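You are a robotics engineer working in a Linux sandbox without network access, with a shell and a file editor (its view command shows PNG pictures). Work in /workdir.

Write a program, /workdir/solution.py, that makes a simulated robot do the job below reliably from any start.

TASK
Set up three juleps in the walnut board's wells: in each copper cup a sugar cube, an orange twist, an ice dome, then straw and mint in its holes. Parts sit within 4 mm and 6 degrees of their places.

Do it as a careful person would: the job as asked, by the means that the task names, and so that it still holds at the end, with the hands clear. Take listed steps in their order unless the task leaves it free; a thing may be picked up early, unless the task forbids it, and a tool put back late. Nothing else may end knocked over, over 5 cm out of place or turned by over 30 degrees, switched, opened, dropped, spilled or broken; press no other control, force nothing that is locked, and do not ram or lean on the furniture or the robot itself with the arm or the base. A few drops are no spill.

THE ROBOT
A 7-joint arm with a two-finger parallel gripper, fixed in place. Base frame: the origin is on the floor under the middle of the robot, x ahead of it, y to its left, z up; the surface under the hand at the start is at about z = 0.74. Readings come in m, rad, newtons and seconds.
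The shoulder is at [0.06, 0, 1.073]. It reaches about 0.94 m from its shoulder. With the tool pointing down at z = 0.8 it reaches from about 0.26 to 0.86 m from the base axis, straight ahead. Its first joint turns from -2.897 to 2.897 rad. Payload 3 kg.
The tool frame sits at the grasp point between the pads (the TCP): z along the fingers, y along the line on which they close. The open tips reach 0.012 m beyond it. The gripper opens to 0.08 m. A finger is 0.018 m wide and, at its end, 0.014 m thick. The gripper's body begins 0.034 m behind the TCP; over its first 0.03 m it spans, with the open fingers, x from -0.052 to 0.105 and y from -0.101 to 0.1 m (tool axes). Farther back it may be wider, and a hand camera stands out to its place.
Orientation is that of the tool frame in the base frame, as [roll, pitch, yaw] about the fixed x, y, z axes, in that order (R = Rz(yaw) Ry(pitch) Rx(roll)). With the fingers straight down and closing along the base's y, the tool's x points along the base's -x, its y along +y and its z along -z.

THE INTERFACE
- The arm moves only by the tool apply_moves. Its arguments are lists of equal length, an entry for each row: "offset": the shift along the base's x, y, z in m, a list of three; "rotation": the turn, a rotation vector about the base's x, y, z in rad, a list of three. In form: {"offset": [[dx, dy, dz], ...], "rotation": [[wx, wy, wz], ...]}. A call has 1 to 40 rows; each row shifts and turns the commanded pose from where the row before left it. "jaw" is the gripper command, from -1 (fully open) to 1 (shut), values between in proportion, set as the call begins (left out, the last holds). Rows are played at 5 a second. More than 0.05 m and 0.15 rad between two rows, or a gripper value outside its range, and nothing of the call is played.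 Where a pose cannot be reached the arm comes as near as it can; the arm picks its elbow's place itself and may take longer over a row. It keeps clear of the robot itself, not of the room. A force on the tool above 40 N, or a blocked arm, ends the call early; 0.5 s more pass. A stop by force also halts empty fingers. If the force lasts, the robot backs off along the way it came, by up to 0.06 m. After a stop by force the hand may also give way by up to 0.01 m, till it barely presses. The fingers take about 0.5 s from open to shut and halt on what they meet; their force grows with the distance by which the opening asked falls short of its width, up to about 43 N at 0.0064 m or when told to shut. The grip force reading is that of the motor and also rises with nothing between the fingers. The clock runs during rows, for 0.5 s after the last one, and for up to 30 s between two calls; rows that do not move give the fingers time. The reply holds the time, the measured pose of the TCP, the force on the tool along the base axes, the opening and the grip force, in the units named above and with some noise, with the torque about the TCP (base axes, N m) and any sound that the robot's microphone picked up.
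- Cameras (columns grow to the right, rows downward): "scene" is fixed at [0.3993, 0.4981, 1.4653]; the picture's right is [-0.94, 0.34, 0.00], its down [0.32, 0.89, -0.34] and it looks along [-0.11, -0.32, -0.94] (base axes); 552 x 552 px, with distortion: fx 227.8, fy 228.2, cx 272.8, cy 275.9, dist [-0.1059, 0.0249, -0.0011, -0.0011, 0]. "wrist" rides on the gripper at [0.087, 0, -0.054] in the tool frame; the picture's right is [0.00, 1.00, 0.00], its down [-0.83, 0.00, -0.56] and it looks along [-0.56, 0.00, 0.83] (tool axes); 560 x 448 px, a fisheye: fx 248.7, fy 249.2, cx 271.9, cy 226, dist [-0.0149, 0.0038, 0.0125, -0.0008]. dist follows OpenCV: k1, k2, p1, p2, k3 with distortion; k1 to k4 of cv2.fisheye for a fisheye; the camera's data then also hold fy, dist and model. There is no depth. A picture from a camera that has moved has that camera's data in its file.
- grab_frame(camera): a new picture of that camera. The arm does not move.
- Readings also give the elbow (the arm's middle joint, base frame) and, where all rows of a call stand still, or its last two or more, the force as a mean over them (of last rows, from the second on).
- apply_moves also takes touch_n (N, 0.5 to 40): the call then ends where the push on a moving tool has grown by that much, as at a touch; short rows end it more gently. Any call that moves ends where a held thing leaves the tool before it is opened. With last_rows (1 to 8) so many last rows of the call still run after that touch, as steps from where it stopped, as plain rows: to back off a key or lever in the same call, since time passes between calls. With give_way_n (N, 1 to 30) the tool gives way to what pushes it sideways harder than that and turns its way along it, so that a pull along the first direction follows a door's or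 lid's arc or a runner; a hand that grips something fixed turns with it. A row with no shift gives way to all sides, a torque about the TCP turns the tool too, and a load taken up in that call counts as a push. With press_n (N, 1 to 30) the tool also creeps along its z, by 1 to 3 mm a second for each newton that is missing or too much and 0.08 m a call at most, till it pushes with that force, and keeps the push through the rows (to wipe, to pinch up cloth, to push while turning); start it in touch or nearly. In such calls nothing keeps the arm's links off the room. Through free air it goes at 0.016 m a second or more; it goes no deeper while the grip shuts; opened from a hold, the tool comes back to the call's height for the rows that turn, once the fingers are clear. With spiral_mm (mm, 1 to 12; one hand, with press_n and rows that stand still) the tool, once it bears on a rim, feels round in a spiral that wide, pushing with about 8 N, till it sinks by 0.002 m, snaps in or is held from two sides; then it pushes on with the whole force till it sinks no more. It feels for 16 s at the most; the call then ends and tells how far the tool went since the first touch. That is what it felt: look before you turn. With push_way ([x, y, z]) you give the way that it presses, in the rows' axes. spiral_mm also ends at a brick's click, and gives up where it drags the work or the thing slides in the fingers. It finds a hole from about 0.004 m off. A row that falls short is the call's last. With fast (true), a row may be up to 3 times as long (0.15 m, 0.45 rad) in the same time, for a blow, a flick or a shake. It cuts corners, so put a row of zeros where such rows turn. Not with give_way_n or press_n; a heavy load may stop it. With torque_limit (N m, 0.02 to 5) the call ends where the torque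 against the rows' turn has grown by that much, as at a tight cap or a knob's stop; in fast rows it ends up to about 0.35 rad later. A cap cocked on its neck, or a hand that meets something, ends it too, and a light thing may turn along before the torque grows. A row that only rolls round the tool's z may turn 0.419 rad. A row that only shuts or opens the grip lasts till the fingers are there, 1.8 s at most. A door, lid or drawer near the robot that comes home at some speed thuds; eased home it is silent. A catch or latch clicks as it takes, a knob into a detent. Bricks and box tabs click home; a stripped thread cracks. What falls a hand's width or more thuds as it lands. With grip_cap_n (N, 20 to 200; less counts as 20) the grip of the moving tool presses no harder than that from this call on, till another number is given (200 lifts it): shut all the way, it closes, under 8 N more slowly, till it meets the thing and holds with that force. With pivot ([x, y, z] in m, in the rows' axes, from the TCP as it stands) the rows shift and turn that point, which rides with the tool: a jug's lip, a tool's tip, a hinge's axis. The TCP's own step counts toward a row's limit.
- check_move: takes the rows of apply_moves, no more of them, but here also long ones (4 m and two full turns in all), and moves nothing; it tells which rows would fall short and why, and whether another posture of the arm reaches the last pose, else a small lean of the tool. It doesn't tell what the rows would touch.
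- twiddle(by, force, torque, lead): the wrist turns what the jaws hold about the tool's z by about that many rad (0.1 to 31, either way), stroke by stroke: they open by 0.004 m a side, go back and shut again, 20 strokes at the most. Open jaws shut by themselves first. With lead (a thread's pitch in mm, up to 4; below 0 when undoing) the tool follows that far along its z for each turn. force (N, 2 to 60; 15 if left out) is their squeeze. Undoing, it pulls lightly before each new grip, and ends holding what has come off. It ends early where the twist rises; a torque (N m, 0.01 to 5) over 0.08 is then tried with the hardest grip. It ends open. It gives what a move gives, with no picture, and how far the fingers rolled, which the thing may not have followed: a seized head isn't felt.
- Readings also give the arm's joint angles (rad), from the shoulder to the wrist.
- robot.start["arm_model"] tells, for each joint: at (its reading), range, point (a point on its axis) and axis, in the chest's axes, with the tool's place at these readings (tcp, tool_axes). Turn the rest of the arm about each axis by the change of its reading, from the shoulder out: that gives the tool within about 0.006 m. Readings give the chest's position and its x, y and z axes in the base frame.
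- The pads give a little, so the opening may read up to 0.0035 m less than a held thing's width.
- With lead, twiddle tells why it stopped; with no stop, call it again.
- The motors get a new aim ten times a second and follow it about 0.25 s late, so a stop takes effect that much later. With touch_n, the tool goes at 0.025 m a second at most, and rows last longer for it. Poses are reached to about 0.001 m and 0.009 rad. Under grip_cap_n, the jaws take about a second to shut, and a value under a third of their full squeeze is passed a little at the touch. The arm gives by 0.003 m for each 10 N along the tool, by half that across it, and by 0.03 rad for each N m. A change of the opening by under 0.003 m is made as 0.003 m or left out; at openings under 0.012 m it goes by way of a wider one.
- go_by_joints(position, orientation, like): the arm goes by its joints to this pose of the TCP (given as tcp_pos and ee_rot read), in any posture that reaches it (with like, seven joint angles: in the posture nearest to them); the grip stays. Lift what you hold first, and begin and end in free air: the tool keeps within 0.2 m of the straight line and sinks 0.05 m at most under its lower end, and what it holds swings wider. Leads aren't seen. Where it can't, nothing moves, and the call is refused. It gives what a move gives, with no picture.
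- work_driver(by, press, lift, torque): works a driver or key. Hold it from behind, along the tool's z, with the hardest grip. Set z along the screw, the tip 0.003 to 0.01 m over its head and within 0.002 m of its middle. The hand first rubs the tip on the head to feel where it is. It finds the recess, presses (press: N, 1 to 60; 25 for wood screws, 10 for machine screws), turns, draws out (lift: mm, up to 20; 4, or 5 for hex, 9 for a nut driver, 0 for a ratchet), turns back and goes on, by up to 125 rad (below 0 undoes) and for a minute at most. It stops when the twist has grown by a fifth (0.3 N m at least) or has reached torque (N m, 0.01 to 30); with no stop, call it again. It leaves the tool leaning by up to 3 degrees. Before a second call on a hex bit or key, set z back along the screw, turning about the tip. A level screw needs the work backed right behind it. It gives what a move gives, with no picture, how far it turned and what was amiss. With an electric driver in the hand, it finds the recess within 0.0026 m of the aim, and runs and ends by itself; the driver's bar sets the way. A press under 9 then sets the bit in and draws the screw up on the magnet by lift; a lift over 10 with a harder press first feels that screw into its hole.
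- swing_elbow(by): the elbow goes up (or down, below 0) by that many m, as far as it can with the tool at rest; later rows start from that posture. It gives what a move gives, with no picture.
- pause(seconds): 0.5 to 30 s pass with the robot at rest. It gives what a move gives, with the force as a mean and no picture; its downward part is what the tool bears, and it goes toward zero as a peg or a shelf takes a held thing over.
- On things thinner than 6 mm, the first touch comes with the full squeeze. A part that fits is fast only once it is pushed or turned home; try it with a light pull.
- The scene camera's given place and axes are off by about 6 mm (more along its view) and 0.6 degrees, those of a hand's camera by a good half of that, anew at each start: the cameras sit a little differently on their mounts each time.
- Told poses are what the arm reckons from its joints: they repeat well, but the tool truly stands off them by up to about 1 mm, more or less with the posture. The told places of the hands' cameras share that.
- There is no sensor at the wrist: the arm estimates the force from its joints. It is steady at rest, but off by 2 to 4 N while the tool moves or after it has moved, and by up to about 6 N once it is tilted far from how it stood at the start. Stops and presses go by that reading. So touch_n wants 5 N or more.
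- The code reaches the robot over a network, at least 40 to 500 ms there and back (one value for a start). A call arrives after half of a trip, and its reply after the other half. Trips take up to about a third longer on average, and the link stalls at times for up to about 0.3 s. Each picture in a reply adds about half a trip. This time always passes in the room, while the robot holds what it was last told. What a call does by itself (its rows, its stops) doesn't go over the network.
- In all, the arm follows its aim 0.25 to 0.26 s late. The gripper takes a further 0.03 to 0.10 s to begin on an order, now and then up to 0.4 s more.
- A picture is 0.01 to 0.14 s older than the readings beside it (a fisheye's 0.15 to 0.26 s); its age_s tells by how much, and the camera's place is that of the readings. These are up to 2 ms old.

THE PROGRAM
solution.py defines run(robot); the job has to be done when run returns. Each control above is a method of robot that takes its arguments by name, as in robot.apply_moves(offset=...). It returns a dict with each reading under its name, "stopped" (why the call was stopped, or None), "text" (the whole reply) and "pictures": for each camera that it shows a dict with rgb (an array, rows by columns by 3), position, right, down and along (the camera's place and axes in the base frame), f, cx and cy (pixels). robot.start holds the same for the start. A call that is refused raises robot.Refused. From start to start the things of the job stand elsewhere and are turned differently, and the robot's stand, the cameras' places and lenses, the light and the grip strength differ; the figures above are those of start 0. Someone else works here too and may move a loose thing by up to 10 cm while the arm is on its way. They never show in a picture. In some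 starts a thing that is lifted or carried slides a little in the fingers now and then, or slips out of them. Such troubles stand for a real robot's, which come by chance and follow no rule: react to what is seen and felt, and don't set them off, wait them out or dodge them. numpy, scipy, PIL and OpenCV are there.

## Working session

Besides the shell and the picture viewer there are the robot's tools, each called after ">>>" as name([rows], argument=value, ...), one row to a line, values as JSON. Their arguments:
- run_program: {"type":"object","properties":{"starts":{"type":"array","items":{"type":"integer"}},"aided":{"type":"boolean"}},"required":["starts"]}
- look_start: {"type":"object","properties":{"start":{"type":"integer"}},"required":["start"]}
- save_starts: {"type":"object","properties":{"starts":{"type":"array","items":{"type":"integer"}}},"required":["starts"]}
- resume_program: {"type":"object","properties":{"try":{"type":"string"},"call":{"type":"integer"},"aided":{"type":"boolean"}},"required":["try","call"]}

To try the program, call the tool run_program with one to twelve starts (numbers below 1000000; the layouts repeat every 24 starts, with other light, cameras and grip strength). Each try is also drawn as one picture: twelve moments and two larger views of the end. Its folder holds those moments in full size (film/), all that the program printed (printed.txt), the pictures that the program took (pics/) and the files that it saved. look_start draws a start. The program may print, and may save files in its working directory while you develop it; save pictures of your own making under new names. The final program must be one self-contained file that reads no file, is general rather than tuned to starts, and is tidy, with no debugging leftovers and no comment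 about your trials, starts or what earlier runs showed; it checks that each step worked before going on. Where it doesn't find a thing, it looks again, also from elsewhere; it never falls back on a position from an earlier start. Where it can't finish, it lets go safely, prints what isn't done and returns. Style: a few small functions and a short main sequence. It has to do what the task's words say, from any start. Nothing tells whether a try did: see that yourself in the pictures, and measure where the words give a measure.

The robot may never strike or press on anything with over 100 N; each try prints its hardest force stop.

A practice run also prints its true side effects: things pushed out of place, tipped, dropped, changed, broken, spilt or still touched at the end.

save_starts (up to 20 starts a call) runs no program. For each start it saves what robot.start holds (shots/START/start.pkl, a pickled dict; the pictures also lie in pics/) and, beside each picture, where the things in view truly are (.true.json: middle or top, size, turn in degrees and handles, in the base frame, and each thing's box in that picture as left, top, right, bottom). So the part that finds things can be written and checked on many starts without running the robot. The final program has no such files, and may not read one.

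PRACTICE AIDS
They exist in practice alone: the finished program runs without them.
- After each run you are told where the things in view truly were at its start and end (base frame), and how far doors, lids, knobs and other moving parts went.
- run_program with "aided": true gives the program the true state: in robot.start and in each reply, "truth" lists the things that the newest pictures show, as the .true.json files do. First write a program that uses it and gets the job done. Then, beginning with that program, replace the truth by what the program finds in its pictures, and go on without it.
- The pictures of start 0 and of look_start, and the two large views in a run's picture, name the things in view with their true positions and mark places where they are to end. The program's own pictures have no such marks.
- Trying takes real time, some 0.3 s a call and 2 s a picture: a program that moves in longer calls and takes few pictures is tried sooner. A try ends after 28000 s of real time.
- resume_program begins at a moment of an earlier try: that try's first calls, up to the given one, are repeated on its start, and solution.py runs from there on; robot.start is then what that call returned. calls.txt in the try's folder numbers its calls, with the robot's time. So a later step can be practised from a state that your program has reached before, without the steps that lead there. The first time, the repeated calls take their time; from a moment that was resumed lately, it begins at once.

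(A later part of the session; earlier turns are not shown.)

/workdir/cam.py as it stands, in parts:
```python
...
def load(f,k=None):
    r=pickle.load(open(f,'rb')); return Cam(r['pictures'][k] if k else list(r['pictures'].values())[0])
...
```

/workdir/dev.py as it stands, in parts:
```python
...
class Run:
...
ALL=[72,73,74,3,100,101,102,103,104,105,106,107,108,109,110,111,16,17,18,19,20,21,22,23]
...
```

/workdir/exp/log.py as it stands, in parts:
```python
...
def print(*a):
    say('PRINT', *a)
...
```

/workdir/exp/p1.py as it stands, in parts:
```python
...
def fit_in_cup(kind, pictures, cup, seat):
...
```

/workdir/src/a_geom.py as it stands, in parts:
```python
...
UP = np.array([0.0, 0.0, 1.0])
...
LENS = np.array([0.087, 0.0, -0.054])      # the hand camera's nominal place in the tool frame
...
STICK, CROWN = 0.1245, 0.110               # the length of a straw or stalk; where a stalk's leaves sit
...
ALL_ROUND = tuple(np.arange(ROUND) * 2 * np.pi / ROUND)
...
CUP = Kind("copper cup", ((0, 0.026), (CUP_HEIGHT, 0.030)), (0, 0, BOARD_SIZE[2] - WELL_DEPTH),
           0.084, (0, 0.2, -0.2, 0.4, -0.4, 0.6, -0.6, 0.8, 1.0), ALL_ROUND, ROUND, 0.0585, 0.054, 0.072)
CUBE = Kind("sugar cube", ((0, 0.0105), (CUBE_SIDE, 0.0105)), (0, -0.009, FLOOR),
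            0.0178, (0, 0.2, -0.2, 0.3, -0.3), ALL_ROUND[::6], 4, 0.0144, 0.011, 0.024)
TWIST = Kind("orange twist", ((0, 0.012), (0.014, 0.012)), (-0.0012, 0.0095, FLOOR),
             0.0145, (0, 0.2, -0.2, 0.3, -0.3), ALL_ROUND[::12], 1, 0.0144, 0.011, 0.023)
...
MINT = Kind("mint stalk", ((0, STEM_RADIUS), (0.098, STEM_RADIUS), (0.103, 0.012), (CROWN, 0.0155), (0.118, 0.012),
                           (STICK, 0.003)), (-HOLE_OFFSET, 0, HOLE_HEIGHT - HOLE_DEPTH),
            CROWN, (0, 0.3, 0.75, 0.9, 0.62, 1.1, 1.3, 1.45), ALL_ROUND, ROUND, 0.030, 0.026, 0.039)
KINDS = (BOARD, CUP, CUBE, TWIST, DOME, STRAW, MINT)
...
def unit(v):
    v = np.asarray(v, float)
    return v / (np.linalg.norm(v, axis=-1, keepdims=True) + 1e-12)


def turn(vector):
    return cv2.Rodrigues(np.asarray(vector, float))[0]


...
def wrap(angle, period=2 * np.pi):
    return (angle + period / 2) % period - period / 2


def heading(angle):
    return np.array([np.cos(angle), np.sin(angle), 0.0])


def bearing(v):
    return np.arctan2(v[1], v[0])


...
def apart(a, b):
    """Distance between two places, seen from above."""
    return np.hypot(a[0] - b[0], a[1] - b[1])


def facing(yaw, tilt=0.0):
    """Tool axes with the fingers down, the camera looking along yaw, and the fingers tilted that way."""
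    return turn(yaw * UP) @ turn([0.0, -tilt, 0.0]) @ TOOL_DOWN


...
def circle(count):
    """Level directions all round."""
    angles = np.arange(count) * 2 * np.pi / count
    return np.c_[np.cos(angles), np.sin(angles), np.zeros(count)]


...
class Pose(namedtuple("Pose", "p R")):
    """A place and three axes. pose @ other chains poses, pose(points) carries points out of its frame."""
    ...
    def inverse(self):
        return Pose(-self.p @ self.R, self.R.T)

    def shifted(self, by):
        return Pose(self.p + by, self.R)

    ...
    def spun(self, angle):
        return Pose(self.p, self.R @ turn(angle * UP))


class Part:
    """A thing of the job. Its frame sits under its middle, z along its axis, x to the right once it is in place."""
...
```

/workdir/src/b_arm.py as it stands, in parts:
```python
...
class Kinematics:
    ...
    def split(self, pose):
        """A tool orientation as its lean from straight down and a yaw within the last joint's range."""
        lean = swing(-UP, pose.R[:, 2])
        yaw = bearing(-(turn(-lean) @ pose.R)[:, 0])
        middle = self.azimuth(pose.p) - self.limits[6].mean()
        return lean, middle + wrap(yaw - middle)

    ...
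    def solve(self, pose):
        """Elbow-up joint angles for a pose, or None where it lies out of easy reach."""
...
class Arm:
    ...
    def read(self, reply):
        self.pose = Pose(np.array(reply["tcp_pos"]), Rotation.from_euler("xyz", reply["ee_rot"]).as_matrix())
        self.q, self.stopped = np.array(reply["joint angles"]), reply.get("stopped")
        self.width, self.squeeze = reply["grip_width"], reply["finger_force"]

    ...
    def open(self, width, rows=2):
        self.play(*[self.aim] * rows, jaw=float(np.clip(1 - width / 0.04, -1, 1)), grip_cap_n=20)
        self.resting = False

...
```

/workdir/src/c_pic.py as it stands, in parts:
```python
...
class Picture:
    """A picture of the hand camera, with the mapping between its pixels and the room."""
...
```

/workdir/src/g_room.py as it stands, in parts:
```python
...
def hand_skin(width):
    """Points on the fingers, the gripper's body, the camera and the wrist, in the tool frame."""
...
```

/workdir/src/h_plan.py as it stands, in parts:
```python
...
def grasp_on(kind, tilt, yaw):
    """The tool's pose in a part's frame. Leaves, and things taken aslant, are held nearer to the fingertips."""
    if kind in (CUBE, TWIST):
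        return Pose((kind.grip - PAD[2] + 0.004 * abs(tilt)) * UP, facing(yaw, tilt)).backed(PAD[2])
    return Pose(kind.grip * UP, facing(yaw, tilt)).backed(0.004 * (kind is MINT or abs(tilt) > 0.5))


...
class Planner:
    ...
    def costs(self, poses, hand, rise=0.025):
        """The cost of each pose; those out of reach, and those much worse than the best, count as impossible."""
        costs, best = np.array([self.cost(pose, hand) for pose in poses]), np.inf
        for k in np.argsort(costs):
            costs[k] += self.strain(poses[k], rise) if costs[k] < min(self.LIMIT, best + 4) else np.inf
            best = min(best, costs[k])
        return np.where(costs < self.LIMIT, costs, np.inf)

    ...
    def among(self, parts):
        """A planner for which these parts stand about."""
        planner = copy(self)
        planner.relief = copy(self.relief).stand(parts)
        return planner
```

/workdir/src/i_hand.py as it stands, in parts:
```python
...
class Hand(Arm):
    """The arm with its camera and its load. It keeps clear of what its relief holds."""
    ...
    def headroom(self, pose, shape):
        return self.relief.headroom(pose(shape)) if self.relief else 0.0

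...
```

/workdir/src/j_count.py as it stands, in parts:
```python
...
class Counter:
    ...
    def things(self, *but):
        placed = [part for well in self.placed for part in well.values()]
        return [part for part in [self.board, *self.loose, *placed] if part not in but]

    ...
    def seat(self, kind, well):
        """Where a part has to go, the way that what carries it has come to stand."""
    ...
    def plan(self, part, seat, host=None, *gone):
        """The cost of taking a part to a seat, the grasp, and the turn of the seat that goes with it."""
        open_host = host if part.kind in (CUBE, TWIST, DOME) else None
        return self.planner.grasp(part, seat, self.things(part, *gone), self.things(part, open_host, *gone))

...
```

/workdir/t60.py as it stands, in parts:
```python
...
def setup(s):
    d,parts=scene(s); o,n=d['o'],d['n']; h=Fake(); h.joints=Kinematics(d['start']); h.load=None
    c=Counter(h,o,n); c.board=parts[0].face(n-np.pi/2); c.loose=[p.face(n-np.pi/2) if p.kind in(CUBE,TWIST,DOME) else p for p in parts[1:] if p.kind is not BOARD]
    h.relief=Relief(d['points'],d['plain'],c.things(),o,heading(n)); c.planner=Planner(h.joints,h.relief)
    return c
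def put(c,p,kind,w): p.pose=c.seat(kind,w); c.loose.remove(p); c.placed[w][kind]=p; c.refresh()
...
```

View /workdir/v/a.png

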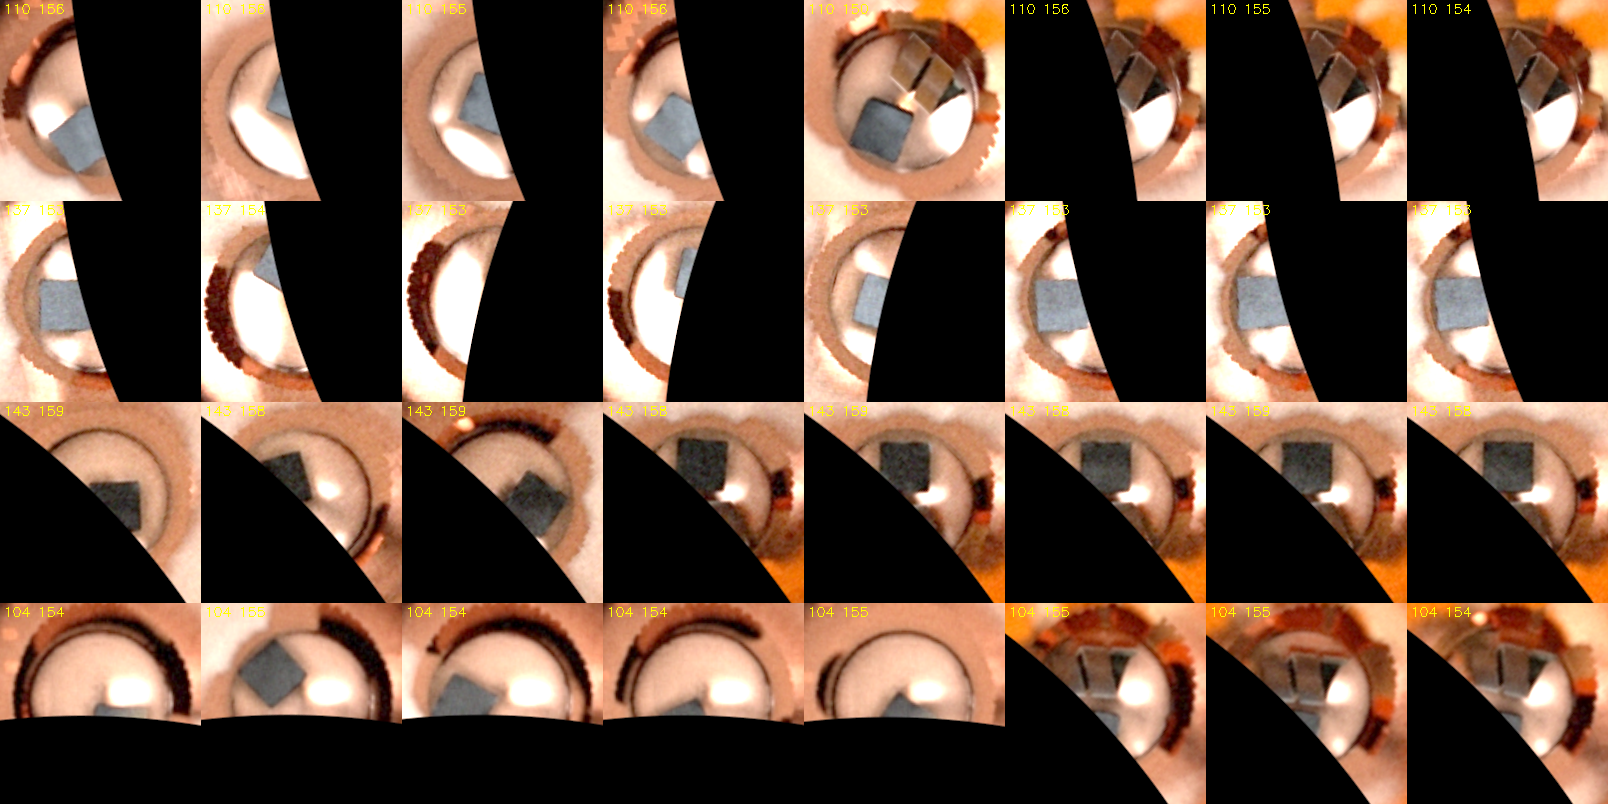

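```bash
cd /workdir && cat > t87.py <<'E'
from t60 import *
def peering(h,cup,yaw):
    shape,options=h.shape(),[]
    stem=h.held(np.outer(np.linspace(0,STICK,20),UP))-LENS
    for aside,tilt,roll in product((0,0.8,-0.8,1.6,-1.6),(0.1,-0.1),(0,0.3,-0.3,0.55,-0.55)):
        R=turn(roll*heading(yaw+aside))@facing(yaw+aside,tilt)
        pose=Pose(cup.pose(0.155*UP)-R@LENS,R)
        pose=pose.shifted(UP*max(h.headroom(pose,shape),0))
        if unit(stem@R.T)[:,2].min()>-np.cos(0.22): options.append((pose(LENS)[2]+0.01*(abs(aside)+abs(roll)),pose,(aside,tilt,roll)))
    return next(((p,o) for _,p,o in sorted(options,key=lambda x:x[0]) if h.joints.solve(p) is not None),None)
for s in ALL[int(sys.argv[1])::2]:
    c=setup(s); txt=''
    for kind in KINDS[1:3]:
        for w in (2,1,0):
            L=[p for p in c.loose if p.kind is kind]
            if L: put(c,L[0],kind,w)
    for w in (2,1,0):
        cup=c.placed[w][CUP]; seat=Pose(cup.pose(0.0068*UP),c.board.pose.R)
        cost,g,spin,p=min([(*c.plan(p,seat),p) for p in c.loose if p.kind is MINT],key=lambda x:x[0])
        txt+=' | %.1f'%cost
        if g:
            h=Hand.__new__(Hand); h.joints,h.relief,h.load,h.held,h.width=c.hand.joints,c.hand.relief,p,g.inverse(),0.028
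            r=peering(h,cup,h.joints.split(seat.spun(spin)@g)[1])
            txt+=' g%.2f '%np.arccos(-g.R[2,2])+(r and '%d %s'%((r[0](LENS)-cup.foot)[2]*1e3,r[1]) or 'none')
    print('%2d'%(s%24),txt,flush=True)
E
(python3 t87.py 0 > o0 2>&1 & python3 t87.py 1 > o1 2>&1; wait); cat o0 o1
```

```text
 0  | inf | inf | inf
 2  | inf | inf | inf
 4  | inf | inf | inf
 6  | inf | inf | inf
 8  | inf | inf | inf
10  | inf | inf | inf
12  | inf | inf | inf
14  | inf | inf | inf
16  | inf | inf | inf
18  | inf | inf | inf
20  | inf | inf | inf
22  | inf | inf | inf
 1  | inf | inf | inf
 3  | inf | inf | inf
 5  | inf | inf | inf
 7  | inf | inf | inf
 9  | inf | inf | inf
11  | inf | inf | inf
13  | inf | inf | inf
15  | inf | inf | inf
17  | inf | inf | inf
19  | inf | inf | inf
21  | inf | inf | inf
23  | inf | inf | inf
```

```bash
cd /workdir && python3 - <<'E'
s=open('t87.py').read()
s=s.replace("for s in ALL[","""def poker_plan(counter,stalk,seat):
    planner,best=counter.planner.among(counter.things(stalk)),(np.inf,None,None)
    for tilt in (0.0,0.75,0.62,0.9,1.1):
        grasps=[grasp_on(MINT,tilt,yaw) for yaw in ALL_ROUND]
        pick=planner.costs([stalk.pose@g for g in grasps],hand_skin(MINT.opening))+tilt
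        if pick.min()<best[0]:
            roaming=np.vstack([hand_skin(MINT.width)+way@grasps[0].R for way in 0.016*circle(4)])
            work=planner.costs([seat@g for g in grasps],roaming,0.11)
            best=min(best,(pick.min()+work.min(),grasps[pick.argmin()],seat@grasps[work.argmin()]),key=lambda o:o[0])
    return best
for s in ALL[""").replace("cost,g,spin,p=min([(*c.plan(p,seat),p)","cost,g,at,p=min([(*poker_plan(c,p,seat),p)").replace("seat.spun(spin)@g","at")
open('t87.py','w').write(s)
E
(python3 t87.py 0 > o0 2>&1 & python3 t87.py 1 > o1 2>&1; wait); cat o0 o1
```

```text
 0  | 1.1 g0.62 155 (0, 0.1, -0.55) | 1.1 g0.62 171 (0, 0.1, 0.3) | 1.1 g0.62 155 (0.8, 0.1, 0.55)
 2  | 10.9 g1.10 155 (-0.8, 0.1, -0.55) | 10.9 g1.10 175 (-0.8, 0.1, 0.55) | 10.9 g1.10 155 (-1.6, 0.1, 0.55)
 4  | 1.8 g1.10 155 (-0.8, 0.1, 0.55) | 1.8 g1.10 175 (-0.8, 0.1, 0.55) | 1.8 g1.10 155 (0, 0.1, -0.55)
 6  | 1.5 g0.62 155 (-0.8, 0.1, 0.55) | 1.5 g0.62 165 (0, 0.1, 0.3) | 1.5 g0.62 165 (0.8, 0.1, 0.3)
 8  | inf | inf | inf
10  | inf | inf | inf
12  | 3.2 g0.75 155 (-0.8, 0.1, 0.55) | 3.2 g0.75 175 (0, 0.1, -0.55) | 3.2 g0.75 155 (-0.8, 0.1, -0.55)
14  | 1.3 g0.62 155 (0, 0.1, -0.55) | 1.3 g0.62 165 (0, 0.1, 0.3) | 1.3 g0.62 165 (0, 0.1, 0.3)
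16  | inf | inf | inf
18  | 1.1 g0.62 155 (0, 0.1, -0.55) | 1.1 g0.62 165 (0, 0.1, -0.3) | 1.1 g0.62 155 (0, 0.1, 0.55)
20  | 1.1 g0.62 155 (0, 0.1, 0.55) | 1.1 g0.62 165 (0, 0.1, 0.3) | 1.1 g0.62 165 (0, 0.1, 0.3)
22  | 0.1 g0.00 155 (0, 0.1, -0.55) | 0.1 g0.00 155 (1.6, 0.1, 0.55) | 0.1 g0.00 155 (1.6, 0.1, 0.55)
 1  | 1.1 g0.62 155 (0, 0.1, -0.55) | 1.1 g0.62 165 (0, 0.1, 0.3) | 1.1 g0.62 165 (0, 0.1, 0.3)
 3  | 1.2 g0.62 155 (0, 0.1, -0.55) | 1.2 g0.62 165 (0, 0.1, 0.3) | 1.2 g0.62 155 (1.6, 0.1, 0.55)
 5  | 1.1 g0.62 155 (0, 0.1, -0.55) | 1.1 g0.62 165 (0, 0.1, -0.3) | 1.1 g0.62 155 (0, 0.1, 0.55)
 7  | 3.3 g1.10 155 (0, 0.1, -0.55) | 3.3 g1.10 175 (0, 0.1, 0.55) | 3.3 g1.10 155 (0, 0.1, -0.55)
 9  | inf | inf | inf
11  | 1.1 g0.62 155 (0, 0.1, -0.55) | 1.1 g0.62 165 (0, 0.1, 0.3) | 1.1 g0.62 165 (0, 0.1, 0.3)
13  | 0.1 g0.00 155 (0, 0.1, 0.55) | 0.1 g0.00 155 (1.6, 0.1, 0.55) | 0.1 g0.00 155 (1.6, 0.1, -0.55)
15  | 2.8 g1.10 155 (-0.8, 0.1, -0.55) | 3.9 g0.75 175 (0, 0.1, 0.55) | 2.8 g1.10 155 (-1.6, 0.1, 0.55)
17  | 1.1 g0.62 155 (0, 0.1, -0.55) | 1.1 g0.62 165 (0, 0.1, -0.3) | 1.1 g0.62 155 (0, 0.1, 0.55)
19  | 9.2 g1.10 155 (0, 0.1, 0.55) | 9.2 g1.10 175 (0, 0.1, 0.55) | 9.2 g1.10 155 (0, 0.1, -0.55)
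21  | inf | inf | inf
23  | inf | inf | inf
```

```bash
cd /workdir && cat > t88.py <<'E'
from dev import *
D=[]
for d in sorted(glob.glob('runs/039_start*')+glob.glob('runs/04[37]_start*')):
    if not os.path.exists(d+'/log.pkl'): continue
    r=Run(d[5:])
    for e in r.L['events']:
        if e[2] in(CUBE.name,TWIST.name) and e[5]:
            for f in r.F[e[1]-3:e[1]]:
                cups=[c for g in r.F[e[1]-3:e[1]] for c in g['truth'] if 'julep cup' in c['name'] and apart(c['centre'],e[4][0])<0.02]
                if not cups: continue
                foot=np.array(cups[0]['centre'])-0.0475*UP
                T={k:next((t for t in f['truth'] if k in t['name'] and apart(t['centre'],foot)<0.025 and t['centre'][2]<0.79),None) for k in('cube','twist')}
                D.append(dict(name=d[5:],f={k:f[k] for k in('cam','p','R','width','file')},mount=r.L['mount'],white=r.L['white'],foot=foot,yaw=bearing(e[4][1][:,0]),has=e[2]==TWIST.name,**T))
pickle.dump(D,open('data/incup.pkl','wb')); print(len(D))
E
python3 t88.py; cat > t89.py <<'E'
from dev import *
D=pickle.load(open('data/incup.pkl','rb'))
def pic(d): f=d['f']; return Picture({**f['cam'],'rgb':cv2.imread(f['file'])[...,::-1]},Pose(f['p'],f['R']),f['width'],d['mount'],d['white'])
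if __name__=='__main__':
  for kind,key in((CUBE,'cube'),(TWIST,'twist')):
    out=[]
    for d in D[2::3]:
        t=d[key]
        if not t or key=='twist' and not d['has']: continue
        cup=Part(CUP,d['foot'],d['yaw']); s=fit_in_cup(kind,[pic(d)],cup,cup.pose@Pose(np.array(kind.seat),np.eye(3)))
        e=(t['centre']-s.foot)@cup.pose.R*1e3; y=np.degrees(wrap(np.radians(t['yaw'])-s.yaw,np.pi/(2 if kind is CUBE else 1)))
        out.append((*e[:2],y,s.quality))
        if np.hypot(*e[:2])>2.2 or abs(y)>2.5: print(key,d['name'],d['has'],e[:2],'%.1f q%.2f'%(y,s.quality),t['tilt'],t['centre'][2])
    o=np.array(out); print(key,len(o),np.median(o,0),1.48*np.median(abs(o-np.median(o,0)),0),np.percentile(o[:,3],[0,5,20]))
E
python3 t89.py
```

```text
354
cube 039_start72 False [-1.12  0.19] -3.3 q0.97 0 0.763
cube 039_start72 True [-0.49  0.74] 3.9 q0.88 0 0.763
cube 039_start72 True [-0.55 -0.17] 3.7 q0.92 0 0.763
cube 039_start74 False [0.99 0.  ] 3.8 q0.80 0 0.763
cube 039_start78 True [-11.44   0.65] -27.6 q0.66 0 0.763
cube 039_start79 True [ 0.12 -0.38] -3.5 q1.00 0 0.763
cube 043_start100 False [ 2.48 -0.88] -1.1 q1.00 0 0.763
cube 043_start100 True [ 2.65 -1.  ] -1.3 q1.00 0 0.763
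cube 043_start102 False [  3.62 -23.52] -15.4 q0.73 0 0.763
cube 043_start103 False [ 0.49 -1.03] -2.9 q0.97 180 0.763
cube 043_start106 False [ 0.31 -0.31] -18.7 q1.00 90 0.763
cube 043_start106 True [-0.33 -1.22] 3.6 q1.00 90 0.763
cube 043_start107 True [ 1.06 -1.96] 0.8 q1.00 0 0.763
cube 043_start108 False [ 0.01 -0.47] 2.5 q1.00 0 0.763
cube 043_start109 True [-0.57  3.23] 0.7 q0.83 180 0.763
cube 047_start121 False [-0.67  0.51] -36.2 q1.00 90 0.763
cube 047_start121 True [-0.24  0.62] 14.5 q0.97 90 0.763
cube 047_start132 True [-9.14  0.39] -40.5 q0.58 90 0.763
cube 047_start137 True [-0.45 -1.  ] 2.9 q0.97 0 0.763
cube 047_start142 False [-0.53 -0.33] 15.2 q0.97 90 0.763
cube 047_start142 False [0.08 3.42] -2.5 q0.90 0 0.763
cube 047_start142 True [-0.02  3.55] -2.4 q0.88 0 0.763
cube 047_start143 True [ 0.56 -1.3 ] -2.6 q1.00 0 0.763
cube 117 [ 0.16 -0.3  -0.19  1.  ] [0.59 0.62 1.35 0.  ] [0.58 0.87 0.95]
twist 039_start72 True [ 1.48 -2.07] 6.0 q0.37 0 0.763
twist 039_start72 True [-2.77 -2.12] -9.0 q0.40 34 0.764
twist 039_start73 True [ 6.85 -2.42] -43.0 q0.41 0 0.763
twist 039_start73 True [-0.23  3.93] -73.0 q0.33 0 0.763
twist 039_start73 True [-1.99  0.75] 77.0 q0.29 0 0.763
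twist 039_start74 True [ 6.15 -8.79] -69.0 q0.10 120 0.763
twist 039_start74 True [1.54 1.46] 39.0 q0.28 0 0.763
twist 039_start79 True [ 1.34 -1.  ] -13.0 q0.36 0 0.763
twist 039_start81 True [ 2.54 -3.96] -8.0 q0.42 0 0.763
twist 043_start100 True [ 1.49 -1.37] -4.0 q0.56 0 0.763
twist 043_start100 True [ 3.22 -1.86] -4.0 q0.48 0 0.763
twist 043_start102 True [ 2.43 -1.03] 2.0 q0.49 0 0.763
twist 043_start102 True [3.48 0.94] -83.0 q0.44 0 0.763
twist 043_start103 True [-2.26 -6.94] 27.0 q0.09 90 0.768
twist 043_start103 True [ 1.33 -2.  ] -6.0 q0.59 0 0.763
twist 043_start103 True [-0.13  0.52] -4.0 q0.48 0 0.763
twist 043_start104 True [ 2.11 -3.72] -10.0 q0.40 0 0.763
twist 043_start104 True [-1.42 -3.9 ] 27.0 q0.44 0 0.763
twist 043_start105 True [5.4  1.12] -76.0 q0.21 0 0.763
twist 043_start105 True [ 7.95 -0.31] 85.0 q0.17 0 0.763
twist 043_start105 True [6.39 1.65] 59.0 q0.15 0 0.763
twist 043_start106 True [ 1.81 -0.51] -5.0 q0.62 0 0.763
twist 043_start106 True [ 1.31 -0.45] -3.0 q0.60 0 0.763
twist 043_start106 True [-2.96 -2.43] 2.0 q0.66 74 0.769
twist 043_start107 True [ 6.92 -6.06] -17.0 q0.48 32 0.764
twist 043_start107 True [3.84 0.  ] -12.0 q0.25 0 0.763
twist 043_start108 True [ 2.93 -1.63] 0.0 q0.54 0 0.778
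twist 043_start108 True [ 4.52 -5.09] -28.0 q0.35 0 0.763
twist 043_start108 True [ 0.04 -0.35] -6.0 q0.48 60 0.763
twist 043_start110 True [ 2.38 -2.8 ] 6.0 q0.32 0 0.763
twist 043_start110 True [ 1.69 -2.08] 4.0 q0.54 0 0.763
twist 043_start110 True [ 2.05 -1.74] 2.0 q0.33 0 0.763
twist 043_start111 True [ 2.36 -2.52] 11.0 q0.44 0 0.763
twist 043_start111 True [ 2.37 -2.02] 6.0 q0.49 0 0.763
twist 043_start111 True [ 0.33 -3.48] -60.0 q0.29 90 0.768
twist 047_start121 True [ 2.26 -3.49] 9.0 q0.42 0 0.763
twist 047_start121 True [ 8.98 -5.96] -71.0 q0.10 90 0.768
twist 047_start128 True [-1.12 -5.36] -8.0 q0.42 0 0.763
twist 047_start128 True [-2.08 -3.  ] 22.0 q0.50 0 0.763
twist 047_start128 True [-2.67 -2.61] -79.0 q0.46 0 0.763
twist 047_start132 True [ 8.05 -4.91] -16.0 q0.32 60 0.763
twist 047_start132 True [ 2.33 -3.78] -1.0 q0.48 0 0.763
twist 047_start137 True [ 2.7 -4.5] 8.0 q0.44 0 0.763
twist 047_start137 True [ 2.2 -3.5] -2.0 q0.53 0 0.763
twist 047_start137 True [ 1.7 -2. ] 0.0 q0.49 0 0.763
twist 047_start142 True [-1.15  1.26] -36.0 q0.43 0 0.763
twist 047_start142 True [-3.68 -1.71] -73.0 q0.53 0 0.763
twist 047_start143 True [ 0.45 -0.48] -10.0 q0.51 0 0.763
twist 047_start143 True [ 1.93 -1.02] -4.0 q0.59 0 0.763
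twist 047_start143 True [ 1.93 -1.02] -4.0 q0.64 0 0.763
twist 59 [ 1.69 -1.71 -2.    0.46] [ 1.39  1.87 11.84  0.14] [0.09 0.15 0.33]
```

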